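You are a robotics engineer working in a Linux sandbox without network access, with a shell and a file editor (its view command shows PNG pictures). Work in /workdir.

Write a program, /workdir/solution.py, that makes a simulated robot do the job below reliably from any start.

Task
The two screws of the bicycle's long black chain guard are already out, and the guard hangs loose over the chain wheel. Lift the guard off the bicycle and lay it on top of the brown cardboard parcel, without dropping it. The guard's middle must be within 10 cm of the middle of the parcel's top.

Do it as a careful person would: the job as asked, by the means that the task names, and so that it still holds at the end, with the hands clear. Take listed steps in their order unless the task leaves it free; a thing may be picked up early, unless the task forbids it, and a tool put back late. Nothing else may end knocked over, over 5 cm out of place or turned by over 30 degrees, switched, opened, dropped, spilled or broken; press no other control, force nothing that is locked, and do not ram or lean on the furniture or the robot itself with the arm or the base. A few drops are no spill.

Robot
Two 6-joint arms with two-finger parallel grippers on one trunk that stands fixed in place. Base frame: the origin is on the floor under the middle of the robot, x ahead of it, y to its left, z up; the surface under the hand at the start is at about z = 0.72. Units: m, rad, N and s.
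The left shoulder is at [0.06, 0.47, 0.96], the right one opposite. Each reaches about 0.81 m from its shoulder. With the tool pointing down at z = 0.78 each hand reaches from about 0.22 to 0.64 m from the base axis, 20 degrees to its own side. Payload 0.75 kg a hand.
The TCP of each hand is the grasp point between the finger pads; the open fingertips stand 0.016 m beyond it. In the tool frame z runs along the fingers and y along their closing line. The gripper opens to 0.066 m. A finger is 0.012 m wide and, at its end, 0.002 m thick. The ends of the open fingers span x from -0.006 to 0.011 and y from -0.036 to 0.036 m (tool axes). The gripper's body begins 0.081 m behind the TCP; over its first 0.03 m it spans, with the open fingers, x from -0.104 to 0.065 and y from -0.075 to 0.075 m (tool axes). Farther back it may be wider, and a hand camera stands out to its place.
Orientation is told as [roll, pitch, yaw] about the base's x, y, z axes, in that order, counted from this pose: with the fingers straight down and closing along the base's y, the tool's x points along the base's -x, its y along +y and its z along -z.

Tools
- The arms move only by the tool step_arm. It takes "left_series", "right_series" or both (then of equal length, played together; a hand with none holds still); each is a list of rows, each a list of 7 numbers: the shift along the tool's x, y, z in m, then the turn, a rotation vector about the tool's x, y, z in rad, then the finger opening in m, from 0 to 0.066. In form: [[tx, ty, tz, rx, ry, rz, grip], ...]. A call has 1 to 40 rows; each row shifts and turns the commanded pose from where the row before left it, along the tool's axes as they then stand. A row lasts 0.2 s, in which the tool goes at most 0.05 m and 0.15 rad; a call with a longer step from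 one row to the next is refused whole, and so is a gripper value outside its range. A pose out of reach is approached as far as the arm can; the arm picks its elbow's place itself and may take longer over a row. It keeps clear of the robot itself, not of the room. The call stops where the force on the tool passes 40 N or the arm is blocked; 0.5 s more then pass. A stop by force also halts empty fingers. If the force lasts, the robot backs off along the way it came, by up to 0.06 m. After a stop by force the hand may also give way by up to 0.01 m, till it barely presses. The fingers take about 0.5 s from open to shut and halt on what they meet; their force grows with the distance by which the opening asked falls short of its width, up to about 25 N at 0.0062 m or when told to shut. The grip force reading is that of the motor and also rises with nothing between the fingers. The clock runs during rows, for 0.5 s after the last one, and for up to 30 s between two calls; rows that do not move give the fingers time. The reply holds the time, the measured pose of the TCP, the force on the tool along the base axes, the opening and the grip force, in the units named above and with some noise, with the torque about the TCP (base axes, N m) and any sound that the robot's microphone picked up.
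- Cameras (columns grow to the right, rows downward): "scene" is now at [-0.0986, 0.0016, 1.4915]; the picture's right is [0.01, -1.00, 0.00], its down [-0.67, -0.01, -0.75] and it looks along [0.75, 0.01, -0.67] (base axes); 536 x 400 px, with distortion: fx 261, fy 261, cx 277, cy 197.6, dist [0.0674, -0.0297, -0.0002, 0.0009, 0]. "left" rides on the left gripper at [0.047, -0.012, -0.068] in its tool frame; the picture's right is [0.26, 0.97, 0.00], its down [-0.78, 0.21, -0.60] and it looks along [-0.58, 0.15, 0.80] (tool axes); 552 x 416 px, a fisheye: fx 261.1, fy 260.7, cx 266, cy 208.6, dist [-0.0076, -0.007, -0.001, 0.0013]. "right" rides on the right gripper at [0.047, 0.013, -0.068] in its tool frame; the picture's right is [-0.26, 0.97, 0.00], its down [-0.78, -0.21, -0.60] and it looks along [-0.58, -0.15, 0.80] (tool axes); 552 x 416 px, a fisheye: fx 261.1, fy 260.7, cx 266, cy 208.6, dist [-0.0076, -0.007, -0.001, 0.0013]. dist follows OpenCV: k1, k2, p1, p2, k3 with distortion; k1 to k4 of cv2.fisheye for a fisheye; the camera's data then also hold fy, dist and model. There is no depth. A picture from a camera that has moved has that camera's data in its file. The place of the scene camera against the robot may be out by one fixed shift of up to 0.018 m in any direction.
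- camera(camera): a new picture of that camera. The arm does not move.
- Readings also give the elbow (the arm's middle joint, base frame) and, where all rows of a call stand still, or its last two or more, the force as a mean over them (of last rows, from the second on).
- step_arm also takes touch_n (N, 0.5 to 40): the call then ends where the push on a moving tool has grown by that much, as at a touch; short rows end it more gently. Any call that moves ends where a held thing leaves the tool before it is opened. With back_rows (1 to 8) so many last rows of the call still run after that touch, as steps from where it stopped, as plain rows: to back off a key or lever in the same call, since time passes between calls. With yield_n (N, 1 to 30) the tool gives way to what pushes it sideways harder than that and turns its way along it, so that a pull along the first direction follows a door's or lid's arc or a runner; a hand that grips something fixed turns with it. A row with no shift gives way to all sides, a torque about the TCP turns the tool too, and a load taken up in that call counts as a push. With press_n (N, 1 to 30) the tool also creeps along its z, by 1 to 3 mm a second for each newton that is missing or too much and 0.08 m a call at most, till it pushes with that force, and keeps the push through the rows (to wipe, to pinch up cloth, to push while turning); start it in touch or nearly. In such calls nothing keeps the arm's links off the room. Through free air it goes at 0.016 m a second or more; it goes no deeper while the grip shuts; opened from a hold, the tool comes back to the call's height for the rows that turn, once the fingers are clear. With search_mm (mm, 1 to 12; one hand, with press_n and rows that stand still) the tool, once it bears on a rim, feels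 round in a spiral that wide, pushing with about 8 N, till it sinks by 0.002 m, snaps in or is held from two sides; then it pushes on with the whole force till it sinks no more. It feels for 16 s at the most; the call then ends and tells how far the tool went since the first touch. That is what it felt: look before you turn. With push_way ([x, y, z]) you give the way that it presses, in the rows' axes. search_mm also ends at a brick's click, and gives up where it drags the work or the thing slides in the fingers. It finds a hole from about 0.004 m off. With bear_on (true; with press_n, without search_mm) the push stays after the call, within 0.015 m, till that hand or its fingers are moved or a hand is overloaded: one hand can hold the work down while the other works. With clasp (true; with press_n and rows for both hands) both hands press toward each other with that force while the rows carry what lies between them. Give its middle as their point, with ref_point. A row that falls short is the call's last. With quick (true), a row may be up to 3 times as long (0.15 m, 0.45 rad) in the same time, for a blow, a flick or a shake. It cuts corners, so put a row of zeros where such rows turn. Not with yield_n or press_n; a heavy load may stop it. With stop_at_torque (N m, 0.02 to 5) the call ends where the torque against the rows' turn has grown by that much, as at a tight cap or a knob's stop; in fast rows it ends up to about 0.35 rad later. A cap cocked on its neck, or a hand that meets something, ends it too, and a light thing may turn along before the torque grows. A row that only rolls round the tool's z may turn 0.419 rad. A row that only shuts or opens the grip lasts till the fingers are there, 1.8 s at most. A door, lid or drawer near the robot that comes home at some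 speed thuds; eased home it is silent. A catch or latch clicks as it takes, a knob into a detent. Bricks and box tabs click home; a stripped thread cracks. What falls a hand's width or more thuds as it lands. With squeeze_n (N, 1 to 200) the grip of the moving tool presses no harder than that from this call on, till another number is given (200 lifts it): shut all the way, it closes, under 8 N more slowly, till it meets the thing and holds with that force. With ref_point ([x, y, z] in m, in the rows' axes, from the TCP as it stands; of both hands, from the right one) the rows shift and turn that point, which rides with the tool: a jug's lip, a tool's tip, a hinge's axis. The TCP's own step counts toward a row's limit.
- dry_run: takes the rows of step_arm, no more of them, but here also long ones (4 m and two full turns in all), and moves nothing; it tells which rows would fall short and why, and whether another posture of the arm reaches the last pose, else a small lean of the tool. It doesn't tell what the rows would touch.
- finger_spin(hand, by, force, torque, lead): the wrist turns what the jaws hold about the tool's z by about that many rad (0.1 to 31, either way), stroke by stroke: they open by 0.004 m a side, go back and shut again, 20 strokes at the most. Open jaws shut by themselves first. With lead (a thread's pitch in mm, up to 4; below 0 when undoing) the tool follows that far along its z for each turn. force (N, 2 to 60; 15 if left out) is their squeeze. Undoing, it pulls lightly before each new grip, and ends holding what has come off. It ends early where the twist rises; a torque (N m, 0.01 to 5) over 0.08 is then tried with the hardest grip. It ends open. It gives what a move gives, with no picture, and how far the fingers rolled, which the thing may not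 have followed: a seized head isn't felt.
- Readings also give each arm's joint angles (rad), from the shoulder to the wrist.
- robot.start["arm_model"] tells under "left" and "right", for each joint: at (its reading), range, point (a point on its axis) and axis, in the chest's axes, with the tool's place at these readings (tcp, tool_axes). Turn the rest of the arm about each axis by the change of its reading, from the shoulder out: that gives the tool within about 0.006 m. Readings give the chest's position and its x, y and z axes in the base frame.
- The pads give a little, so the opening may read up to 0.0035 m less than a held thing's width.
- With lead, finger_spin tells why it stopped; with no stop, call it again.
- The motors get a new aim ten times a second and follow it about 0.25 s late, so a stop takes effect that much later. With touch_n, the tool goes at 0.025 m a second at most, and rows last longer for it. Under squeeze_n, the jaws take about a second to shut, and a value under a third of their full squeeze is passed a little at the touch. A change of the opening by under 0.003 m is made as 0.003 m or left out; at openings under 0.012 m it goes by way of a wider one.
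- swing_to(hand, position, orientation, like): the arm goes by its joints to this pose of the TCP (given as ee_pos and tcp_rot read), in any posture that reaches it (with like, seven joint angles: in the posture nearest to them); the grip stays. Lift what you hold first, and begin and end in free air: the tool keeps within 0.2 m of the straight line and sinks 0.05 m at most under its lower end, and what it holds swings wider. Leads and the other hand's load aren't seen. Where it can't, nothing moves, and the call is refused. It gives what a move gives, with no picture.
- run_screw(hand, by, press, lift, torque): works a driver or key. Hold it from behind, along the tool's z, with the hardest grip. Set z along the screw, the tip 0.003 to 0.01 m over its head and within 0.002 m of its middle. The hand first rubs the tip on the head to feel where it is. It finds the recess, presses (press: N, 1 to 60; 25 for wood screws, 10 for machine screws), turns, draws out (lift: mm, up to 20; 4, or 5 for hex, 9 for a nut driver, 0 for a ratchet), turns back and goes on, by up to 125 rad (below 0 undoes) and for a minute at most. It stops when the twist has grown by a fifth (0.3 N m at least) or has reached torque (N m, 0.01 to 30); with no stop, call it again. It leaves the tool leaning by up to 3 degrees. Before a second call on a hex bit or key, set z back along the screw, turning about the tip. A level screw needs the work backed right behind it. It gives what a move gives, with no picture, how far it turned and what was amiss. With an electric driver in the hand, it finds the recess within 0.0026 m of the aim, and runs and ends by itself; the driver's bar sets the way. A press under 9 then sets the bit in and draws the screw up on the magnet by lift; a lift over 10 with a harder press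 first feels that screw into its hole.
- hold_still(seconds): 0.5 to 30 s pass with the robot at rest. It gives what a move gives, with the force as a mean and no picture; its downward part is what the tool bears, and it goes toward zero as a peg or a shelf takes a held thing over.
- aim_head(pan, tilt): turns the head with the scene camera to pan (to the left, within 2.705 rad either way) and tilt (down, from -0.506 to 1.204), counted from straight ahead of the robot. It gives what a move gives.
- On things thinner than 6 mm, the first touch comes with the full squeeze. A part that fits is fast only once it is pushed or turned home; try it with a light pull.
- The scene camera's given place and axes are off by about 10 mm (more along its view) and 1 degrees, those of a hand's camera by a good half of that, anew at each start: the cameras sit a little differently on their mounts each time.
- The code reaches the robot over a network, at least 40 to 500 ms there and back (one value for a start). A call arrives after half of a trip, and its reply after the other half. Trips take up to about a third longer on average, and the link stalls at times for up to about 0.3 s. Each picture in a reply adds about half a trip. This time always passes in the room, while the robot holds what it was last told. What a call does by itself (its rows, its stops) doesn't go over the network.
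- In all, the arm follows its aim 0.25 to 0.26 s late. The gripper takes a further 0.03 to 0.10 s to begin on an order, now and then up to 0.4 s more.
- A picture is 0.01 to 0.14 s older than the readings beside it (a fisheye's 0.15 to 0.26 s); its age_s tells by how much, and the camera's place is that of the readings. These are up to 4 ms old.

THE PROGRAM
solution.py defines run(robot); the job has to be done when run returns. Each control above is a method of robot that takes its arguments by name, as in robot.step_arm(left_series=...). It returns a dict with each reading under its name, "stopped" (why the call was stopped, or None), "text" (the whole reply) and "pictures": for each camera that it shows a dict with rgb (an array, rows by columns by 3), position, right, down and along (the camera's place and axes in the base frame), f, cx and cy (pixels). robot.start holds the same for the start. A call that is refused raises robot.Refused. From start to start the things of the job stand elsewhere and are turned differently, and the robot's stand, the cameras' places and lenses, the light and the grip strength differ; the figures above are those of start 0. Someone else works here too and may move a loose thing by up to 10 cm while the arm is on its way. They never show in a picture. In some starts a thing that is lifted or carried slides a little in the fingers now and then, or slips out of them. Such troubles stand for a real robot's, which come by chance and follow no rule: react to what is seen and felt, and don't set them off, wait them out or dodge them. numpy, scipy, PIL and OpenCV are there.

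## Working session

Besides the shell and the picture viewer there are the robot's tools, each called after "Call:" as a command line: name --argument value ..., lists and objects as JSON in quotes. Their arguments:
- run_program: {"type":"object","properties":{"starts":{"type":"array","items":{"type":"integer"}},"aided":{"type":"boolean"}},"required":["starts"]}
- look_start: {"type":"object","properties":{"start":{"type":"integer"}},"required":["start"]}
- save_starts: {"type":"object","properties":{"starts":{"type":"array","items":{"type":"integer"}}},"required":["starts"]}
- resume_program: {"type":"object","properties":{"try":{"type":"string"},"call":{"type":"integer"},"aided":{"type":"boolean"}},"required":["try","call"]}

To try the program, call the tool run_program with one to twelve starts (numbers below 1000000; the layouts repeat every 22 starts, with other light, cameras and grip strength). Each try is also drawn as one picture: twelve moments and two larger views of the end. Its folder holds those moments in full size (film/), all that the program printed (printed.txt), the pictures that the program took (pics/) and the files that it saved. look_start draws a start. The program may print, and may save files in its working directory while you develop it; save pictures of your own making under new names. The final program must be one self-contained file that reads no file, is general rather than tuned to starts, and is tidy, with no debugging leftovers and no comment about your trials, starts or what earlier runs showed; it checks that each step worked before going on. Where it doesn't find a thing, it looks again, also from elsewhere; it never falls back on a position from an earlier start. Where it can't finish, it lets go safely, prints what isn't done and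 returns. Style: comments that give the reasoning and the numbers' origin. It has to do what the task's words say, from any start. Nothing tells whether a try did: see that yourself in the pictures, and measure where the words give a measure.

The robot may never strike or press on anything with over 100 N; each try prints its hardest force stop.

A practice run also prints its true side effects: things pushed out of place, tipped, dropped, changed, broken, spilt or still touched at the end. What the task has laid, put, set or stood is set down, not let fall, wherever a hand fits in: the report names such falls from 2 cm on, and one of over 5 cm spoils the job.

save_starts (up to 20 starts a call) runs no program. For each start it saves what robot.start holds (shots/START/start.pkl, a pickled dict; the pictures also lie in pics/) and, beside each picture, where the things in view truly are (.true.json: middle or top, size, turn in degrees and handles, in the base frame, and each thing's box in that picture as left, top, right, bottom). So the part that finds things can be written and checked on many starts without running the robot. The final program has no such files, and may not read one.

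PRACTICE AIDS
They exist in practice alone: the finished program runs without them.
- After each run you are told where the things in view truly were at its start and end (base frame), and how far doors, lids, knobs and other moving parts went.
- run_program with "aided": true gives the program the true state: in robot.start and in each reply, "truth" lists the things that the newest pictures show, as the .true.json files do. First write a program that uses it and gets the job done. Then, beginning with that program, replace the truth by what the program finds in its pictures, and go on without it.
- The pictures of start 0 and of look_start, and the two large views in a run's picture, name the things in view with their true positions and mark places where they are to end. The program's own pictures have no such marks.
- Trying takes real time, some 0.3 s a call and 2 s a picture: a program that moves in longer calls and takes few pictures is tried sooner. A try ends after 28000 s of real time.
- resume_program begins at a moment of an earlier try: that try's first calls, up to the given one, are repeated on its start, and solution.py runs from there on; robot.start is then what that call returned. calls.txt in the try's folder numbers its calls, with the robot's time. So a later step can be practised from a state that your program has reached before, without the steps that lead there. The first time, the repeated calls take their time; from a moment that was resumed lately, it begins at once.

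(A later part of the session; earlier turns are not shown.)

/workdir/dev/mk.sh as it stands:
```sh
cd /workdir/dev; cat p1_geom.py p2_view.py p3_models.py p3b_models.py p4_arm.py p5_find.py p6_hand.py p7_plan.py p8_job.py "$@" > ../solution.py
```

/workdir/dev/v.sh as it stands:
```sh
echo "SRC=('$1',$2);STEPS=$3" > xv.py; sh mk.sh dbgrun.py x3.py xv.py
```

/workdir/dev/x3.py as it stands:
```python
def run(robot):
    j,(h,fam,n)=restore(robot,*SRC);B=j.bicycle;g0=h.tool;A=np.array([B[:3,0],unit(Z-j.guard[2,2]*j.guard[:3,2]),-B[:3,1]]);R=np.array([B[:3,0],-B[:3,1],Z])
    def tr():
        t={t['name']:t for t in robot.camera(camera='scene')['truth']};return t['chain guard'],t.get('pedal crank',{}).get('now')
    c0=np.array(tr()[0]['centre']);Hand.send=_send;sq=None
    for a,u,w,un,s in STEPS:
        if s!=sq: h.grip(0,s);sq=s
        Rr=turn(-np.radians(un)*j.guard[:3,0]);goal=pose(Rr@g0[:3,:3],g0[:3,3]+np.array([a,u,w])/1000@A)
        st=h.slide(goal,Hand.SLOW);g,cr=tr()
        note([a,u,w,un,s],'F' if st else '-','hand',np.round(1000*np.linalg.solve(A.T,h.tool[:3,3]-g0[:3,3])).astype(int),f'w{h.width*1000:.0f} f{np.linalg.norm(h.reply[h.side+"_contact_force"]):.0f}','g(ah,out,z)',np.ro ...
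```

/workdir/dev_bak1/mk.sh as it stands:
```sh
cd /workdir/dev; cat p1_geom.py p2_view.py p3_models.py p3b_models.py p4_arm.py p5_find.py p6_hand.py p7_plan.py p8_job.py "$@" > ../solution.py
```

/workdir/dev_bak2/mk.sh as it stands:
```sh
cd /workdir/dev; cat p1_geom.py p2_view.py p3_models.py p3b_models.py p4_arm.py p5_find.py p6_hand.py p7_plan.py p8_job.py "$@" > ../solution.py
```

```bash
cd /workdir/dev; cat p6_hand.py p4_arm.py
```

```text
# ---------------------------------------------------------------- moving a hand

class Setback(Exception):
    """A step did not work out; the job looks again and goes on from what it then sees."""


class Hand:
    """One arm with its gripper and camera, moved by joint paths that are sent as tool rows."""

    # Friction lets each joint's command swing this far (rad) before the joint turns back;
    # measured in free air. At the shoulder that is 2 cm at the tool, so it is fed forward.
    PLAY = np.array([0.004, 0.036, 0.011, 0.003, 0.006, 0.003])
    FAST, STEADY, SLOW = 0.035, 0.02, 0.005     # m per row: empty, carrying, near things
    OPEN = 0.066

    def __init__(self, robot, side):
        self.robot, self.side, self.arm = robot, side, Arm(side)
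        self.read(robot.start)
        self.aim, self.opening, self.home = self.tool, self.width, self.q
        self.bias, self.slack = np.zeros(6), np.zeros(6)
        # The camera sits up to 12 mm off its stated place; the fingers in view show where.
        view = View(robot.start["pictures"][side])
        self.stated = view.place = inverse(self.tool) @ view.place
        fingers, support = align(view, Fingers(self.width), np.eye(4),
                                 [0.005, 0.004, 0.005, 0.006, 0.006, 0.006], view.eye, swarm=800)
        self.mount = inverse(fingers) @ self.stated if support > 0.5 else self.stated

    def read(self, reply):
        turned = Rotation.from_euler("xyz", reply[self.side + "_tcp_rot"]).as_matrix()
        self.tool = pose(turned @ DOWN, reply[self.side + "_ee_pos"])
        self.q = np.delete(np.array(reply[self.side + "_joint angles"], float), 2)   # 2 is a dummy
        self.width, self.reply = reply[self.side + "_grip_width"], reply

    @property
    def holds(self):
        """Whether the shut fingers have anything between them; the bare plate reads 2.7 mm."""
        return self.opening == 0 and self.width > 0.0012

    def send(self, aims, **options):
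        """Commands these tool poses, a row each. Returns why the robot stopped, or None."""
        rows, at = [], self.aim
        for aim in aims:
            step = inverse(at) @ aim
            spin, shift = turn_of(step[:3, :3]), step[:3, 3]
            parts = int(max(np.linalg.norm(shift) / 0.049, np.linalg.norm(spin) / 0.149)) + 1
            rows += [[*map(float, shift @ turn(spin * i / parts) / parts), *map(float, spin / parts),
                      float(self.opening)] for i in range(parts)]
            at = aim
        for first in range(0, len(rows), 40):
            self.read(self.robot.step_arm(**{self.side + "_series": rows[first:first + 40]}, **options))
            if self.reply["stopped"]:
                # A stop makes the measured pose the commanded one.
                self.aim, self.bias, self.slack = self.tool, np.zeros(6), np.zeros(6)
                return self.reply["stopped"]
        self.aim = at
        return None

    def follow(self, corners, pace):
        """Runs a joint path from here, easing in and out. Returns why it stopped, or None.

        `pace` is one for the whole path, or one for the leg up to each corner.
        """
        legs = [between(a, b, 0.01) for a, b in zip([self.q, *corners], corners)]
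        path, paces = np.vstack(legs), np.repeat(np.broadcast_to(pace, len(legs)), [len(leg) for leg in legs])
        tools = self.arm.links(path)[0]
        spins = Rotation.from_matrix(np.swapaxes(tools[:-1, :3, :3], 1, 2) @ tools[1:, :3, :3]).magnitude()
        # A turn counts as the sweep of the guard's ends, 0.25 m from the fingers.
        steps = np.maximum(np.linalg.norm(np.diff(tools[:, :3, 3], axis=0), axis=1), 0.25 * spins)
        run = np.r_[0, np.cumsum(steps / paces[1:] + 1e-9)]
        ticks = np.arange(int(run[-1]) + 2 + 2 * (steps.sum() > 0.04))
        speed = np.minimum(np.minimum(ticks + 1, ticks[::-1] + 1) / 3, 1)
        marks = np.cumsum(speed) * run[-1] / speed.sum()
        aims, last = [], self.q
        for q in np.column_stack([np.interp(marks, run, joint) for joint in path.T]):
            sense = np.clip((q - last) / 0.002, -1, 1)
            self.slack = np.clip(self.slack + sense * self.PLAY, -self.PLAY / 2, self.PLAY / 2)
            aims.append(self.arm.links(q + self.bias + self.slack)[0])
            last = q
        stopped = self.send(aims)
        if not stopped and np.linalg.norm(self.tool[:3, 3] - tools[-1, :3, 3]) > 0.06:
            return "it fell short"
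        if not stopped:
            # What is left is sag under the load; the cap keeps a blocked hand to some 25 N.
            self.bias = np.clip(self.bias + 0.8 * (last - self.q), -0.045, 0.045)
        return stopped

    def slide(self, goal, pace):
        """Moves the tool straight to a pose. Returns why it stopped, or None."""
        for attempt in range(4):
            start, step = self.tool, inverse(self.tool) @ goal
            shares = np.linspace(0, 1, int(np.linalg.norm(step[:3, 3]) / 0.02) + 2)[1:, None]
            way = self.arm.solve(nudged(start, shares * np.r_[step[:3, 3], turn_of(step[:3, :3])], np.zeros(3)))
            if np.isnan(way).any() or np.abs(np.diff([self.q, *way], axis=0)).max() > 1.0:
                return "out of reach"
            stopped = self.follow(way, self.SLOW / 2 if attempt else pace)
            if not self.dragged(stopped, start, attempt):
                break
        return stopped

    def dragged(self, stopped, start, attempt):
        """Whether a stop may be due to friction, which alone reads as up to 40 N in some postures.

        If so, a slower attempt gets farther; against an obstacle it does not.
        """
        gained = np.linalg.norm(self.tool[:3, 3] - start[:3, 3])
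        return bool(stopped) and "force" in stopped and (attempt == 0 or gained > 0.004)

    def settle(self, goal, within=0.002):
        """Like slide, and repeated for as long as that brings the readings nearer."""
        before = np.inf
        while True:
            stopped = self.slide(goal, self.SLOW)
            short = np.linalg.norm(self.tool[:3, 3] - goal[:3, 3])
            if stopped or not within < short < 0.75 * before:
                return stopped
            before = short

    def grip(self, opening, squeeze=200):
        self.opening = opening
        return self.send([self.aim] * 4, squeeze_n=squeeze)

    def look(self):
        """A hand-camera picture, placed by the calibrated mount, with the fingers masked."""
        self.read(self.robot.hold_still(seconds=0.5))       # the picture is up to 0.26 s old
        view = View(self.robot.camera(camera=self.side)["pictures"][self.side])
        view.place = self.tool @ self.mount
        for part in Fingers(self.width).hulls():
            view.hide(apply(self.tool, part), 5)
        return view


# ---------------------------------------------------------------- arms

class Arm:
    """Kinematics and bulk of one arm.

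    Lengths and limits are those of robot.start["arm_model"], the limits less about 0.1 rad.
    The wrist stays bent its first way, by 0.2 rad or more: a straight one cannot follow rows.
    """

    UPPER, FORE, HAND = np.array([0.0596, 0, 0.3]), 0.3, 0.2
    LOW = np.array([-2.6, -1.7, 0.45, -2.95, 0.2, -2.95])
    HIGH = np.array([2.6, 1.18, 3.0, 2.95, 2.12, 2.95])
    LEVERS = np.array([5, 5, 4, 2, 2, 2])       # about how far a rad moves the load (dm)
    # Folded with the fingers down, as the robot usually waits, or turned aside from there.
    RESTS = np.array([[waist, lean, 1.585, 0, 1.9, 0]
                      for waist in np.arange(-1.2, 1.3, 0.3) for lean in (-0.34, -0.55)])
    STRETCHED = 1.35                # with less at the elbow, friction tends to stop the arm
    # Rail, motor, wrist and the two cameras: (x, y, z, radius) in the tool frame.
    BODY = np.array([[0, y, -0.09, 0.023] for y in (-0.056, -0.028, 0, 0.028, 0.056)]
                    + [[0, 0, -0.12, 0.04], [0, 0, -0.16, 0.04], [0, 0, -0.2, 0.045],
                       [-0.05, 0, -0.105, 0.028], [-0.085, 0, -0.12, 0.034], [0.05, 0, -0.077, 0.022]])
    FINGER = np.array([[0.004, 0.002, 0.012, 0.005], [0.002, 0.006, -0.001, 0.008],
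                       [0, 0.01, -0.016, 0.012], [0, 0.015, -0.036, 0.017], [0, 0.017, -0.06, 0.02]])

    def __init__(self, side):
        self.sign = -1 if side == "left" else 1
        self.shoulder = np.array([0.06, -0.47 * self.sign, 0.96])

    def links(self, q):
        """Tool pose and elbow at one set of joint angles, or at a stack."""
        q = np.moveaxis(np.asarray(q), -1, 0)
        R = about(self.sign * Z, q[0]) @ about(Y, q[1])
        elbow = self.shoulder + R @ self.UPPER
        R = R @ about(Y, q[2])
        wrist = elbow + self.FORE * R[..., 2]
        R = R @ about(self.sign * Z, q[3]) @ about(Y, q[4]) @ about(self.sign * Z, q[5])
        return pose(R, wrist + self.HAND * R[..., 2]), elbow

    def solve(self, T):
        """Joint angles for one tool pose or a stack; NaN where it is out of reach."""
        upper, lean = np.linalg.norm(self.UPPER), np.arctan2(self.UPPER[0], self.UPPER[2])
        x, y, z = np.moveaxis(T[..., :3, 3] - self.HAND * T[..., :3, 2] - self.shoulder, -1, 0)
        fold = (x * x + y * y + z * z - upper ** 2 - self.FORE ** 2) / (2 * upper * self.FORE)
        fold, waist = np.arccos(np.clip(fold, -1, 1)), np.arctan2(y, x)
        rise = (np.arctan2(np.hypot(x, y), z)
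                - np.arctan2(self.FORE * np.sin(fold), upper + self.FORE * np.cos(fold)))
        W = np.swapaxes(about(Z, waist) @ about(Y, rise + fold), -1, -2) @ T[..., :3, :3]
        q = np.stack([self.sign * waist, rise - lean, fold + lean,
                      self.sign * np.arctan2(W[..., 1, 2], W[..., 0, 2]),
                      np.arccos(np.clip(W[..., 2, 2], -1, 1)),
                      self.sign * np.arctan2(W[..., 2, 1], -W[..., 2, 0])], -1)
        return np.where(((q > self.LOW) & (q < self.HIGH)).all(-1, keepdims=True), q, np.nan)

    def strain(self, q):
        """A cost for a stretched arm, and for joints with no room left for corrections."""
        left = np.minimum(q - self.LOW, self.HIGH - q) / [0.2, 0.2, 0.3, 0.3, 0.35, 0.3]
        stretch = np.maximum(self.STRETCHED - q[..., 2], 0) / 0.6
        return np.nan_to_num((np.clip(1 - left, 0, 1) ** 2).sum(-1) + stretch ** 2, nan=np.inf)

    def gripper(self, opening):
        """Balls (x, y, z, radius) that cover the hand, in the tool frame."""
        finger = self.FINGER + [0, opening / 2, 0, 0]
        return np.vstack([finger, finger * [1, -1, 1, 1], self.BODY])

    def balls(self, q, load):
        """Centres and radii of the balls of `load` (tool frame) and of the two long links."""
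        T, elbow = self.links(q)
        wrist = T[..., :3, 3] - self.HAND * T[..., :3, 2]
        share = np.linspace(0, 1, 8)[1:, None]
        fore = wrist[..., None, :] + share * (elbow - wrist)[..., None, :]
        upper = elbow[..., None, :] + share[:5] * (self.shoulder - elbow)[..., None, :]
        return (np.concatenate([apply(T, load[:, :3]), fore, upper], -2),
                np.r_[load[:, 3], np.full(12, 0.042)])


def box_gap(points, T, half):
    """Signed distance of points from a box about the pose T."""
    out = np.abs((points - T[:3, 3]) @ T[:3, :3]) - half
    return np.linalg.norm(np.maximum(out, 0), axis=-1) + np.minimum(out.max(-1), 0)


class Room:
    """What an arm has to keep clear of: balls, boxes and the counter."""

    # The robot's own shoulder plate, and its neck with the head.
    TRUNK = [(pose(position=[-0.03, 0, 0.8]), np.array([0.18, 0.56, 0.095])),
             (pose(position=[-0.14, 0, 1.25]), np.array([0.08, 0.08, 0.33]))]

    def __init__(self, balls, boxes=()):
        self.radii, self.tree, self.boxes = balls[:, 3], cKDTree(balls[:, :3]), boxes

    def gap(self, points):
        far, index = self.tree.query(points, distance_upper_bound=0.17)
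        gap = np.minimum(far - np.append(self.radii, 0)[index], points[..., 2] - TABLE)
        return np.minimum.reduce([gap] + [box_gap(points, *box) for box in self.boxes])

    def gaps(self, arm, q, load):
        """The gaps of all the balls of the arm and its load, for a stack of joint angles."""
        centres, radii = arm.balls(q, load)
        # The robot blocks a move within 12 mm of its trunk; beyond that, knowing the trunk's
        # place exactly, it needs far less of a margin there than from what a camera has placed.
        trunk = np.minimum(*(box_gap(centres, *box) for box in self.TRUNK)) - radii
        gaps = np.minimum(self.gap(centres) - radii, 2.5 * (trunk - 0.012))
        # What the hand holds must also keep off the arm's own links.
        own = np.linalg.norm(centres[..., :-12, None, :] - centres[..., None, -10:, :], axis=-1).min(-1)
        gaps[..., :-12] = np.minimum(gaps[..., :-12], own - radii[:-12] - 0.02)
        # And with the wrist over the shoulder the first joint would have to spin to follow the tool.
        wrist = np.linalg.norm((centres[..., -12, :] - arm.shoulder)[..., :2], axis=-1)
        gaps[..., -12] = np.minimum(gaps[..., -12], wrist - 0.06)
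        return gaps

    def clearance(self, arm, q, load):
        """The least of those gaps; minus infinity for a pose that is out of reach."""
        gap, reached = np.full(q.shape[:-1], -np.inf), ~np.isnan(q[..., 0])
        if reached.any():
            gap[reached] = self.gaps(arm, q[reached], load).min(-1)
        return gap


def between(a, b, step=0.03):
    """Joint angles from a to b, both included, at most `step` rad apart."""
    return np.linspace(a, b, int(np.abs(b - a).max() / step) + 2)


def through(corners):
    """Closely spaced joint angles along a path that is given by its corners."""
    return np.vstack([corners[0]] + [between(a, b)[1:] for a, b in zip(corners, corners[1:])])


def eased(arm, room, load, path, count=40):
    """The path pulled taut like a rubber band that everything near it pushes away."""
    run = np.r_[0, np.cumsum(np.linalg.norm(np.diff(path, axis=0) * Arm.LEVERS, axis=1) + 1e-9)]
    band = np.column_stack([np.interp(np.linspace(0, run[-1], count), run, joint) for joint in path.T])

    def energy(inner):
        band[1:-1] = inner.reshape(-1, 6) / Arm.LEVERS
        gaps = room.gaps(arm, band[1:-1, None] + 0.002 * np.eye(7, 6, -1), load)
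        crowd = (np.maximum(1 - gaps / 0.06, 0) ** 6).sum(-1) ** 0.5    # mainly the nearest ball's
        legs = np.diff(band, axis=0) * Arm.LEVERS
        slope = (crowd[:, 1:] - crowd[:, :1]) / 0.002 / Arm.LEVERS - 2 * np.diff(legs, axis=0)
        return crowd[:, 0].sum() + (legs ** 2).sum(), slope.ravel()

    limits = np.column_stack([np.minimum(arm.LOW, path.min(0)), np.maximum(arm.HIGH, path.max(0))])
    best = minimize(energy, (band[1:-1] * Arm.LEVERS).ravel(), jac=True, method="L-BFGS-B",
                    bounds=np.tile(limits * Arm.LEVERS[:, None], (count - 2, 1)), options={"maxfun": 50})
    band[1:-1] = best.x.reshape(-1, 6) / Arm.LEVERS
    return through(band)


def find_way(arm, room, load, start, goal, margin):
    """A joint path that keeps `margin` from the room, or None (RRT-connect).

    A ball that is closer than that at an end only has to draw away as the path leaves the end.
    """
    ends, chance = np.array([start, goal]), np.random.default_rng(0)
    low, high = np.minimum(arm.LOW, ends.min(0)), np.maximum(arm.HIGH, ends.max(0))
    balls, tight = arm.balls(ends, load)[0], room.gaps(arm, ends, load)

    def spare(q):
        away = np.linalg.norm(arm.balls(q, load)[0][:, None] - balls, axis=-1)
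        needed = np.minimum(tight, np.maximum(tight.min(1, keepdims=True), 0.005)) - 0.003 + 0.2 * away
        return (room.gaps(arm, q, load) - np.minimum(margin, needed.min(1))).min(-1)

    def grow(tree, aim):
        """Adds a branch towards the aim; a tree is a list of paths from its root."""
        near = min(tree, key=lambda path: np.abs(path[-1] - aim) @ Arm.LEVERS)
        line = between(near[-1], aim)
        reached = np.append(spare(line) >= 0, False).argmin()
        if reached < 2:
            return None
        tree.append(near + [line[reached - 1 if reached == len(line) else reached // 2]])
        return tree[-1]

    def straightened(path):
        """The path pulled straight, a stretch and a few joints at a time."""
        for _ in range(100):
            i, j = np.sort(np.clip(chance.integers(-10, len(path) + 10, 2), 0, len(path) - 1))
            stretch = np.where(chance.random(6) < 0.5, np.linspace(path[i], path[j], j - i + 1), path[i:j + 1])
            if spare(stretch[::2]).min() >= 0:
                path[i:j + 1] = stretch
        return path

    trees, found = ([[start]], [[goal]]), [ends] if spare(through(ends)).min() >= 0 else []
    for attempt in range(0 if found else 800):
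        side = attempt % 2
        # Aims lie between the ends, or round an outlying twig: that gets out of narrow places.
        twigs = np.array([path[-1] for path in trees[side]])
        outlying = twigs[(np.abs(twigs - twigs.mean(0)).sum(1) * chance.random(len(twigs))).argmax()]
        middle = outlying if attempt % 6 < 4 else start + chance.random() * (goal - start)
        aims = np.clip(middle + chance.normal(size=(12, 6)) * chance.uniform(0.2, 2) / Arm.LEVERS, low, high)
        one = grow(trees[side], aims[spare(aims).argmax()])
        other = one and grow(trees[1 - side], one[-1])
        if other and np.allclose(one[-1], other[-1]):
            found.append((one + other[-2::-1])[::1 - 2 * side])
            if len(found) == 5:
                break
    if not found:
        return None
    path = through(min(found, key=lambda way: np.abs(np.diff(way, axis=0)).sum()))
    path = path if found[0] is ends else straightened(path)
    band = eased(arm, room, load, path)
    DBG.way(arm, room, load, path, band, spare(band).min(), margin)
    return band if spare(band).min() > -0.005 else path     # a band can jump over something thin
```

```bash
cd /workdir/dev; sh v.sh 048_start293 23 "[(2,15,-7,0,15),(6,30,-8,0,15),(12,42,0,0,15),(16,52,15,0,15),(16,55,35,0,200),(16,60,60,0,200)]"; cat d.sh; ls /workdir/runs | tail -12
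```

```text
r=$1; shift; for s in "$@"; do echo == $s; sed 's/stopped in row [0-9]* ([a-z]* hand): the force on the tool passed i/F/; s/\[\[.*\]\]//; s/  */ /g' /workdir/runs/${r}_start$s/dbg.txt | cut -c1-${W:-125} | head -${N:-45}; done
044_start315
044_start337
045_start293
046_start0
047_start293
047_start337
048_start290
048_start293
049_start293
050_start290
051_start290
052_start290
```

Call:
resume_program --try "048_start293" --call 23 --aided true

```text
start 293: the program ran to its end; ended at 80 s after 16 calls; force stops 1, the hardest at 40 N; side effects: chain guard was dropped, not set down; picture: runs/053_start293/film.png
truly, at the start (base frame, m): chain guard middle [0.624, 0.162, 1.022], turned -47.0 degrees; parcel middle [0.685, -0.166, 0.795], turned -137.0 degrees; bicycle stand middle [0.411, 0.453, 0.887], turned to -0.0 degrees (shut 0.0, open 72.0); brown rag middle [0.467, 0.345, 0.735], its own corners [[0.486, 0.395, 0.721], [0.418, 0.438, 0.72], [0.439, 0.34, 0.721], [0.545, 0.351, 0.722]], 25% lying open; short screw middle [0.585, 0.376, 0.724], turned -15.0 degrees; stand catch middle [0.317, 0.432, 1.092], turned to -0.0 degrees (shut 0.0, open 90.0); pliers handle middle [0.637, 0.335, 0.729], turned to -0.0 degrees (shut -13.0, open 22.0); combination pliers middle [0.651, 0.36, 0.728], turned -45.0 degrees; rear sprocket middle [0.366, 0.433, 1.112], turned to -2.3 degrees (shut 0.0, open 360.0); rear wheel middle [0.399, 0.466, 1.112], turned to 0.0 degrees (shut 0.0, open 360.0); right pedal middle [0.552, 0.102, 0.942], turned to 0.0 degrees (shut 0.0, open 360.0)
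truly, at the end (base frame, m): chain guard middle [0.653, 0.13, 0.871], turned -83.0 degrees; parcel middle [0.685, -0.166, 0.795], turned -137.0 degrees; rear guard bracket middle [0.539, 0.239, 1.11], turned to -0.0 degrees (shut 0.0, open 0.0); rear brake stirrup middle [0.649, 0.213, 1.053], slid to -0.0 (shut 0.0, open 0.004); pedal crank middle [0.744, 0.103, 1.058], turned to -52.9 degrees (shut 0.0, open 360.0); right pedal middle [0.653, 0.001, 0.881], turned to 25.4 degrees (shut 0.0, open 360.0); left pedal middle [0.853, 0.224, 1.236], turned to 0.6 degrees (shut 0.0, open 360.0); long brake rod middle [0.866, -0.032, 1.269], slid to -0.0 (shut -0.001, open 0.005); bicycle middle [0.593, 0.274, 1.339], turned -45.0 degrees; rear sprocket middle [0.366, 0.433, 1.112], turned to -127.0 degrees (shut 0.0, open 360.0); rear wheel middle [0.4, 0.466, 1.112], turned to 0.0 degrees (shut 0.0, open 360.0)
truly, parts that move: bicycle stand turns from 0 (shut) to 72 (open) degrees: -0 at the start, -0 to -0 on the way, -0 at the end; stand catch turns from 0 (shut) to 90 (open) degrees: -0 at the start, -0 to -0 on the way, -0 at the end; pliers handle turns from -13 (shut) to 22 (open) degrees: -0 at the start, -0 to -0 on the way, -0 at the end; rear sprocket turns from 0 (shut) to 360 (open) degrees: -2.3 at the start, -127 to -2.3 on the way, -127 at the end; rear wheel turns from 0 (shut) to 360 (open) degrees: 0 at the start, 0 to 0 on the way, 0 at the end; right pedal turns from 0 (shut) to 360 (open) degrees: 0 at the start, 0 to 25.4 on the way, 25.4 at the end; rear brake stirrup slides from 0 (shut) to 4 (open) mm: -0 at the start, -0 to -0 on the way, -0 at the end; pedal crank turns from 0 (shut) to 360 (open) degrees: -1 at the start, -52.9 to -1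 on the way, -52.9 at the end
```

```bash
cd /workdir/dev; cat ../runs/053_start293/dbg.txt; echo; cat ../runs/052_start290/dbg.txt; echo; cat ../runs/049_start293/dbg.txt; echo;  cat ../runs/050_start290/dbg.txt
```

```text
#0 grip
[2, 15, -7, 0, 15] - hand [2 5 1] w41 f30 g(ah,out,z) [0 0 0] -47.0 106 [0.866, 1.178] -1.4
[6, 30, -8, 0, 15] - hand [ 8 18  4] w38 f21 g(ah,out,z) [ 1  0 11] -48.0 112 [0.886, 1.181] -1.5
[12, 42, 0, 0, 15] - hand [14 29  6] w37 f29 g(ah,out,z) [ 6  1 23] -49.0 116 [0.906, 1.185] -1.5
[16, 52, 15, 0, 15] F hand [13 62  1] w8 f2 g(ah,out,z) [  43    2 -151] -83.0 136 [0.718, 1.024] -52.9
[16, 55, 35, 0, 200] - hand [16 49 37] w0 f23 g(ah,out,z) [  43    2 -151] -83.0 136 [0.718, 1.024] -52.9
[16, 60, 60, 0, 200] - hand [17 59 60] w0 f14 g(ah,out,z) [  43    2 -151] -83.0 136 [0.718, 1.024] -52.9

#0 grip
[0, 0, 0, 0, 15] - hand [ 3 -1  2] w46 f13 g(ah,out,z) [ 0 -1  0] -92.0 106 [0.865, 1.178] -1.4
[2, 15, -7, 0, 15] - hand [3 1 2] w46 f25 g(ah,out,z) [ 0 -1  0] -92.0 106 [0.865, 1.178] -1.7
[6, 30, -8, 0, 15] - hand [ 7 18 -2] w45 f36 g(ah,out,z) [ 4  1 12] -90.0 99 [0.879, 1.189] -1.3
[12, 42, 0, 0, 15] - hand [15 32 -1] w42 f18 g(ah,out,z) [10  2 25] -91.0 103 [0.9, 1.193] -0.6
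[16, 52, 15, 0, 15] - hand [14 34 15] w35 f28 g(ah,out,z) [ 9  2 27] -95.0 118 [0.906, 1.192] -0.6
[16, 55, 35, 0, 200] - hand [18 52 36] w30 f23 g(ah,out,z) [16 20 47] -94.0 129 [0.915, 1.222] -5.1
[16, 60, 60, 0, 200] - hand [16 61 60] w30 f26 g(ah,out,z) [14 46 56] -94.0 129 [0.925, 1.232] -5.1

#0 grip
[0, 0, 0, 0, 15] - hand [1 0 0] w43 f20 g(ah,out,z) [ 1  1 -1] -47.0 107 [0.865, 1.178] -1.4
[0, 15, 3, 0, 15] - hand [-1  2  2] w42 f12 g(ah,out,z) [ 0  1 -1] -47.0 107 [0.865, 1.178] -2.0
[5, 30, 8, 0, 15] - hand [ 3 24 10] w35 f30 g(ah,out,z) [-2 -1 18] -50.0 120 [0.904, 1.175] -2.2
[12, 40, 16, 0, 15] - hand [12 42 18] w35 f33 g(ah,out,z) [ 4  8 37] -49.0 122 [0.932, 1.186] -2.2
[16, 50, 25, 0, 15] - hand [17 52 30] w34 f29 g(ah,out,z) [ 8 25 45] -46.0 122 [0.937, 1.197] -2.2
[16, 55, 35, 0, 200] - hand [16 58 33] w31 f21 g(ah,out,z) [11 24 50] -43.0 128 [0.921, 1.224] -2.2
[16, 60, 60, 0, 200] - hand [15 59 59] w31 f32 g(ah,out,z) [10 51 52] -43.0 128 [0.923, 1.226] -2.2

#0 grip
[0, 0, 0, 0, 15] - hand [ 3 -1  2] w46 f14 g(ah,out,z) [ 0 -1  0] -92.0 106 [0.865, 1.178] -1.4
[0, 15, 3, 0, 15] - hand [0 1 5] w42 f21 g(ah,out,z) [0 0 0] -92.0 106 [0.865, 1.178] -1.6
[5, 30, 8, 0, 15] - hand [0 4 6] w41 f21 g(ah,out,z) [0 0 0] -92.0 107 [0.866, 1.178] -1.9
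[12, 40, 16, 0, 15] - hand [1 7 8] w39 f31 g(ah,out,z) [0 0 1] -92.0 108 [0.867, 1.178] -2.9
[16, 50, 25, 0, 15] F hand [ 1 10 12] w36 f9 g(ah,out,z) [-1 -1  1] -94.0 113 [0.87, 1.177] -11.0
[16, 55, 35, 0, 200] - hand [ 9 32 32] w31 f30 g(ah,out,z) [ 0 10 31] -94.0 130 [0.932, 1.174] -20.3
[16, 60, 60, 0, 200] - hand [22 65 64] w31 f25 g(ah,out,z) [15 51 62] -92.0 130 [0.952, 1.215] -20.3
```

View /workdir/runs/053_start293/film.png

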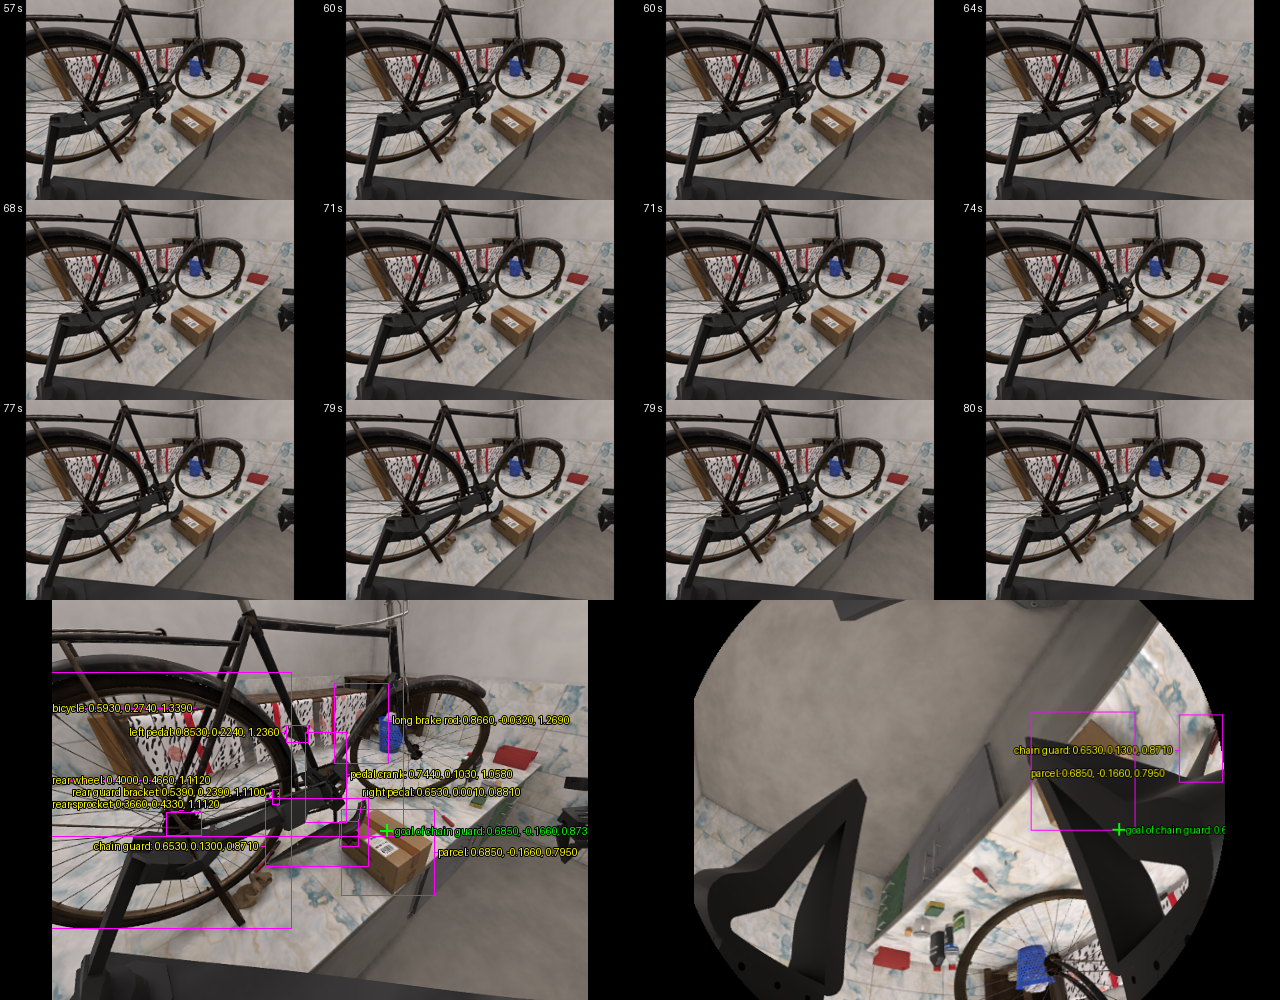

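```bash
cd /workdir/dev; cat p3_models.py p3b_models.py
```

```text
# ---------------------------------------------------------------- shapes

class Fingers:
    """The fingertips' outline as the hand camera sees it, in the tool frame."""

    def __init__(self, opening):
        self.opening = opening

    def side(self, sign, points):
        return (np.asarray(points) + [0, self.opening / 2, 0]) * [1, sign, 1]

    def edges(self, eye):
        # Measured in hand-camera pictures: the back of a finger, its end, the edge of its pad.
        lines = (([[0.0085, 0.0022, 0.0174], [0.0162, 0.0177, -0.02]], X + Y),
                 ([[0.0085, 0, 0.0174], [-0.001, 0, 0.0174]], Z),
                 ([[-0.001, 0, 0.0174], [-0.0214, 0.0054, -0.04]], -X - Y))
        return np.concatenate([edge_strip(self.side(s, line), out * [1, s, 1], 0.001)
                               for s in (1, -1) for line, out in lines])

    def hulls(self):
        """Point sets whose hulls cover the fingers: a wedge and a root for each."""
        wedge = [[0.0085, 0, 0.0174], [-0.001, 0, 0.0174], [0.0085, 0.0022, 0.0174],
                 [0.018, 0.002, -0.026], [0.018, 0.021, -0.026], [-0.017, 0.004, -0.026]]
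        root = [[x, y, z] for x in (-0.028, 0.025) for y in (0.007, 0.029) for z in (-0.06, -0.1)]
        root = wedge[3:] + root + [[0.025, y, -0.035] for y in (0.007, 0.029)]
        return [self.side(s, part) for s in (1, -1) for part in (wedge, root)]

    def misfit(self, view, poses):
        return 0.0


class Guard:
    """The chain guard: a flat plate shaped like a hockey stick, with a flange along its top.

    Its frame lies in the middle of its 0.498 x 0.111 x 0.031 m box: x to the curved nose,
    y to the flange, z out of the lettered face. The outline was measured in close pictures.
    """

    FACE, RIM, TOP, ROUND = 0.0155, -0.0145, 0.0555, 0.005
    WEIGHT = np.array([0.025, 0.026, 0.01])     # the centroid of plate and flange
    BACK = np.array([[-0.249, 0.044], [-0.248, 0.05], [-0.2424, 0.0555], [0.138, 0.0555]]
                    + [[0.138 + 0.111 * np.sin(a), -0.0555 + 0.111 * np.cos(a)]
                       for a in np.radians(np.arange(10, 91, 10))])
    BELLY = np.array([[0.249, -0.0555], [0.2166, -0.0555], [0.2056, -0.035], [0.19, -0.018],
                      [0.166, -0.0016], [0.145, 0.005], [0.124, 0.006], [0.108, -0.003],
                      [0.094, -0.0204], [0, -0.01], [-0.1, 0.0053], [-0.18, 0.023],
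                      [-0.243, 0.0373], [-0.249, 0.044]])

    LOGO = np.array([0.084, 0.0215, FACE])      # a gold hexagon, 22 x 16 mm, beside the lettering

    def __init__(self, lit=False, dark=True):
        """`lit`: it hangs upright, so the glossy flange is much brighter than the face.

        `dark`: it looks black, which it does not at the glancing view of the hand that holds it.
        """
        self.lit, self.dark = lit, dark

        def left_of(points, ahead):
            return np.cross(Z, ahead)

        def at(line, z):
            return np.column_stack([line, np.full(len(line), z)])

        self.bend = edge_strip(at(self.BACK, self.FACE - self.ROUND), left_of, 0.002)
        self.bend[:, 0] -= self.ROUND * self.bend[:, 2]         # the axis of the rounded corner
        self.sheet = np.concatenate([
            edge_strip(at(self.BACK, self.RIM), -Z, 0.002),
            edge_strip(at(self.BELLY, self.FACE), left_of, 0.002)] + [
            edge_strip([[*end, self.RIM], [*end, self.FACE - self.ROUND]], -Y, 0.002)
            for end in self.BACK[[0, -1]]])
        sixths = np.radians(np.arange(0, 361, 60))
        hexagon = self.LOGO[:2] + np.column_stack([0.011 * np.cos(sixths), 0.009 * np.sin(sixths)])
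        self.print = np.concatenate([edge_strip(at(line, self.FACE), left_of, 0.001) for line in (
            hexagon, [[0.066, 0.029], [-0.006, 0.029]], [[0.007, 0.0135], [0.054, 0.0135]])])
        self.plate = np.vstack([self.BACK, self.BELLY]).astype(np.float32)
        spine = self.bend[5::12]
        self.inside = np.vstack([spine[:, 0] - 0.004 * spine[:, 2] + self.ROUND * Z,
                                 spine[4:, 0] - 0.024 * spine[4:, 2] + self.ROUND * Z])
        self.body = np.vstack([self.sheet[::5, 0], self.bend[::5, 0], self.inside])

    def balls(self, T):
        """Rows (x, y, z, radius) that cover the guard at T."""
        points = apply(T, self.body[::3])
        return np.column_stack([points, np.full(len(points), 0.005)])

    def covered(self, points, eye):
        """Which points the guard's own plate or flange hides from the eye."""
        sight = unit(eye - points)
        run = (self.FACE - points[:, 2]) / sight[:, 2]
        hidden = np.array([r > 0.004 and cv2.pointPolygonTest(self.plate, tuple(p), False) > 0
                           for r, p in zip(run, points[:, :2] + run[:, None] * sight[:, :2])])
        legs, gap = np.diff(self.BACK, axis=0), self.BACK[:-1] - points[:, None, :2]
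        cross = sight[:, :1] * legs[:, 1] - sight[:, 1:2] * legs[:, 0] + 1e-12
        run = (gap[..., 0] * legs[:, 1] - gap[..., 1] * legs[:, 0]) / cross
        share = (gap[..., 0] * sight[:, 1:2] - gap[..., 1] * sight[:, :1]) / cross
        depth = points[:, 2:] + run * sight[:, 2:]
        return hidden | ((run > 0.004) & (share >= 0) & (share <= 1)
                         & (depth > self.RIM) & (depth < self.FACE - self.ROUND)).any(1)

    def edges(self, eye):
        """The edges in sight; the rounded corner counts where it is the silhouette, or lit."""
        centre, ahead, out = np.moveaxis(self.bend, 1, 0)
        sight = eye - centre
        graze = unit(np.cross(ahead, sight))
        graze *= np.sign((graze * (out + Z)).sum(1, keepdims=True))
        flange, face = (sight * out).sum(1) > self.ROUND, eye[2] > self.FACE
        edges = [self.sheet, np.stack([centre + self.ROUND * graze, ahead, graze], 1)[flange != face]]
        for i in np.flatnonzero(np.diff(flange[10:])) + 10:     # where the flange curves out of sight
            top = centre[i] + self.ROUND * out[i]
            edges.append(edge_strip([top, [*top[:2], self.RIM]], out[i], 0.002))
        if self.lit and face:
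            edges.append(np.stack([centre + self.ROUND * unit(out + Z), ahead, out - Z], 1)[flange])
        if self.lit and unit(eye - self.LOGO)[2] > 0.2:
            edges.append(self.print)
        edges = np.concatenate(edges)
        return edges[~self.covered(edges[:, 0], eye)]

    def misfit(self, view, poses):
        cost = view.bright(apply(poses, self.inside)) * self.dark
        if self.lit and unit(apply(inverse(poses[0]), view.eye) - self.LOGO)[2] > 0.2:
            cost -= 0.2 * view.gold[view.cell(view.project(apply(poses, self.LOGO)))]
        return cost



def arc(centre, axis, radius, first=0, last=360):
    """Corners of an upright ring; angles in degrees, counted upward from the forward side."""
    ahead = unit(np.cross(axis, Z))
    angles = np.radians(np.linspace(first, last, round((last - first) / 10) + 1))[:, None]
    return centre + radius * (np.cos(angles) * ahead + np.sin(angles) * np.cross(ahead, unit(axis)))


class Bicycle:
    """The bicycle on its stand as tubes (corners, radius), measured in rectified pictures.

    Its frame lies on the floor under the crank axle: x forward, y to the rider's left, z up.
    """

    REAR, CRANK, FRONT = np.array([[-0.5, 0, 1.112], [0, 0, 1.058], [0.618, -0.04, 1.063]])
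    STEERED = [0.61, 0.75, 0.27]                # the front axle
    # Unscrewed, the guard drops onto the crank's boss: tail 25 degrees down, top leaning out.
    HANGING = pose(axes([0.094, -0.957, -0.276], [-0.409, -0.289, 0.866]), [-0.126, -0.057, 1.022])
    PEDAL = np.radians(221)                     # where the crank then points: back and down
    PLAIN = [(arc(REAR, Y, 0.327, 195, 345), 0.022),            # rear tyre
             (arc(REAR, Y, 0.338, 0, 180), 0.033),              # and with its mudguard
             (arc(FRONT, STEERED, 0.327, 170, 390), 0.021),     # front tyre
             ([[-0.04, 0, 1.16], [-0.24, 0, 1.68]], 0.015),     # seat tube
             ([[0.09, 0, 1.145], [0.39, 0, 1.43]], 0.015),      # down tube
             ([[-0.48, -0.055, 1.14], [-0.22, -0.02, 1.55]], 0.009)]    # seat stay
    OTHER = [(arc(FRONT, STEERED, 0.34, 30, 170), 0.033),       # front mudguard
             ([[0.09, 0, 1.145], CRANK, [-0.04, 0, 1.16]], 0.018),
             ([[0.618, -0.04, 1.063], [0.52, -0.03, 1.17], [0.42, 0, 1.39]], 0.055),    # fork
             ([[0.42, 0, 1.39], [0.28, 0, 1.72]], 0.035),       # head tube
             ([[0.33, 0, 1.6], [-0.22, 0, 1.62]], 0.016),       # top tube
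             ([[0.28, 0, 1.72], [0.17, -0.16, 1.7], [0, -0.07, 1.63]], 0.04),   # handlebar
             ([[-0.87, -0.06, 1.52], [-0.27, -0.06, 1.52]], 0.02),      # rack
             ([[-0.6, -0.07, 1.52], [-0.5, -0.07, 1.112]], 0.01),
             ([[-0.5, -0.085, 1.11], [-0.5, 0.085, 1.11]], 0.04),       # rear hub
             ([[-0.5, -0.073, 1.11], [-0.463, -0.133, 0.73], [-0.463, 0.133, 0.73]], 0.012),   # stand
             ([[0, -0.025, 1.058], [-0.15, -0.032, 1.078], [-0.5, -0.055, 1.112]], 0.011),
             ([[-0.24, -0.04, 1.1], [-0.24, -0.078, 1.115]], 0.009),    # the guard's rear bracket
             ([[0, -0.047, 1.154], [-0.5, -0.047, 1.15]], 0.006),       # chain
             ([[0, -0.047, 0.96], [-0.5, -0.047, 1.07]], 0.006),
             (arc(CRANK - 0.047 * Y, Y, 0.096), 0.006),                 # chain wheel
             (arc(CRANK - 0.047 * Y, Y, 0.05), 0.006),
             ([[0, -0.08, 1.058], CRANK], 0.018),
             (arc(REAR, Y, 0.23), 0.02), (arc(REAR, Y, 0.13), 0.03),    # spokes
             (arc(FRONT, STEERED, 0.23), 0.02), (arc(FRONT, STEERED, 0.13), 0.03)]

    def __init__(self):
        self.tubes = [(*along(corners, 0.004), radius) for corners, radius in self.PLAIN]
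        self.spine = np.vstack([points[::8] for points, _, _ in self.tubes])

    def edges(self, eye):
        """Both silhouettes of the tubes that stand out plainly."""
        strips = []
        for points, ahead, radius in self.tubes:
            out = unit(np.cross(ahead, eye - points))
            strips += [np.stack([points + s * radius * out, ahead, s * out], 1) for s in (1, -1)]
        return np.concatenate(strips)

    def misfit(self, view, poses):
        return view.bright(apply(poses, self.spine))

    def crank(self, angle):
        """The right crank, 0.178 m long, and its pedal, which hangs level."""
        end = self.CRANK + 0.178 * np.array([np.cos(angle), 0, np.sin(angle)])
        return [([self.CRANK - 0.085 * Y, end - 0.09 * Y], 0.009),
                (end + [[-0.023, -0.12, 0], [-0.023, -0.19, 0], [0.023, -0.19, 0], [0.023, -0.12, 0]], 0.018)]

    def balls(self, T, crank=None):
        """Rows (x, y, z, radius) that cover the bicycle standing at T."""
        tubes = self.PLAIN + self.OTHER + ([] if crank is None else self.crank(crank))
        parts = [(along(corners, 0.006)[0], radius) for corners, radius in tubes]
        return np.vstack([np.column_stack([apply(T, p), np.full(len(p), r)]) for p, r in parts])


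class Parcel:
    """The cardboard box, 0.30 x 0.22 x 0.15 m, about the middle of its top."""

    HALF, HEIGHT = np.array([0.15, 0.11]), 0.15

    def __init__(self):
        ring = np.array([[1, 1], [-1, 1], [-1, -1], [1, -1]]) * self.HALF
        self.top = np.column_stack([ring, np.zeros(4)])
        self.corners = np.vstack([self.top, self.top - self.HEIGHT * Z])

    def box(self, T):
        return shifted(T, -self.HEIGHT / 2 * T[:3, 2]), np.r_[self.HALF, self.HEIGHT / 2]

    def edges(self, eye):
        """The top's four edges, and the foot and outer uprights of the sides in sight."""
        ends = list(zip(self.top, np.roll(self.top, -1, 0)))
        normals = [unit(a + b) for a, b in ends]
        seen = [(eye - a) @ n > 0 for (a, _), n in zip(ends, normals)]
        down, strips = -self.HEIGHT * Z, []
        for i, ((a, b), normal) in enumerate(zip(ends, normals)):
            strips.append(edge_strip([a, b], Z if seen[i] else normal, 0.003))
            if seen[i]:
                strips.append(edge_strip([a + down, b + down], -Z, 0.003))
                strips += [edge_strip([c, c + down], unit(c - d), 0.003) for c, d, hidden in
                           ((a, b, not seen[i - 1]), (b, a, not seen[(i + 1) % 4])) if hidden]
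        return np.concatenate(strips)

    def misfit(self, view, poses):
        """Cardboard has to lie just inside the top's edges, and none well outside the box."""
        inner = along(np.vstack([self.top, self.top[:1]]) * 0.88, 0.04)[0]
        cells = view.cell(view.project(apply(poses, inner)))
        return 0.5 * ((1 - view.cardboard[cells]) * view.usable[cells]).mean(-1)


GUARD, LIT_GUARD, HELD_GUARD = Guard(), Guard(lit=True), Guard(dark=False)
BICYCLE, PARCEL = Bicycle(), Parcel()
```

```bash
cd /workdir; ls runs/048_start290 runs/048_start290/pics | head -60; ls dev; ls pics
```

```text
runs/048_start290:
calls.txt
dbg.txt
film
film.png
log.pkl
pics
printed.txt
snaps.pkl
solution.py

runs/048_start290/pics:
000_left.json
000_left.png
000_right.json
000_right.png
000_scene.json
000_scene.png
001_scene.json
001_scene.png
005_scene.json
005_scene.png
007_scene.json
007_scene.png
009_scene.json
009_scene.png
011_left.json
011_left.png
015_left.json
015_left.png
019_left.json
019_left.png
023_left.json
023_left.png
G0.pkl
b1.py
ba2.pkl
base.py
bk.py
c1.py
cl.py
cl2.py
d.sh
data.py
dbg.py
dbgrun.py
e1.py
e10.py
e11.py
e12.py
e13.py
e14.py
e15.py
e16.py
e17.py
e18.py
e19.py
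e2.py
e20.py
e21.py
e22.py
e23.py
e3.py
e4.py
e5.py
e6.py
e7.py
e8.py
e9.py
ed.py
f1.py
f2.py
f3.py
fing.py
fing2.py
g1.py
g2.py
g2b.py
gfit.pkl
h1.py
hdr.py
l5.py
l5b.py
l7.py
l7b.py
l8.py
lp.py
m2.py
m3.py
m4.py
mall.sh
mk.sh
mock.py
mont.py
mv.py
mv2.py
mv3.py
ov.py
p1_geom.py
p2_view.py
p3_models.py
p3b_models.py
p4_arm.py
p5_find.py
p6_hand.py
p7_plan.py
p8_job.py
pl.py
r1.py
r2.py
r3.py
r4.py
r5.py
r6.py
r7.py
r8.py
r9.py
s5.py
sfm.py
t1.py
t2.py
t3.py
t4.py
t5.py
tf.py
tg.py
tg2.py
tp.py
v.sh
v7.py
vb.py
vf.py
vl.py
vm.py
vz.py
vz2.py
x1.py
x2.py
x3.py
xh.py
xh_.py
xp.py
xv.py
a.jpg
a.png
b.jpg
c.jpg
m0.png
m1.png
```

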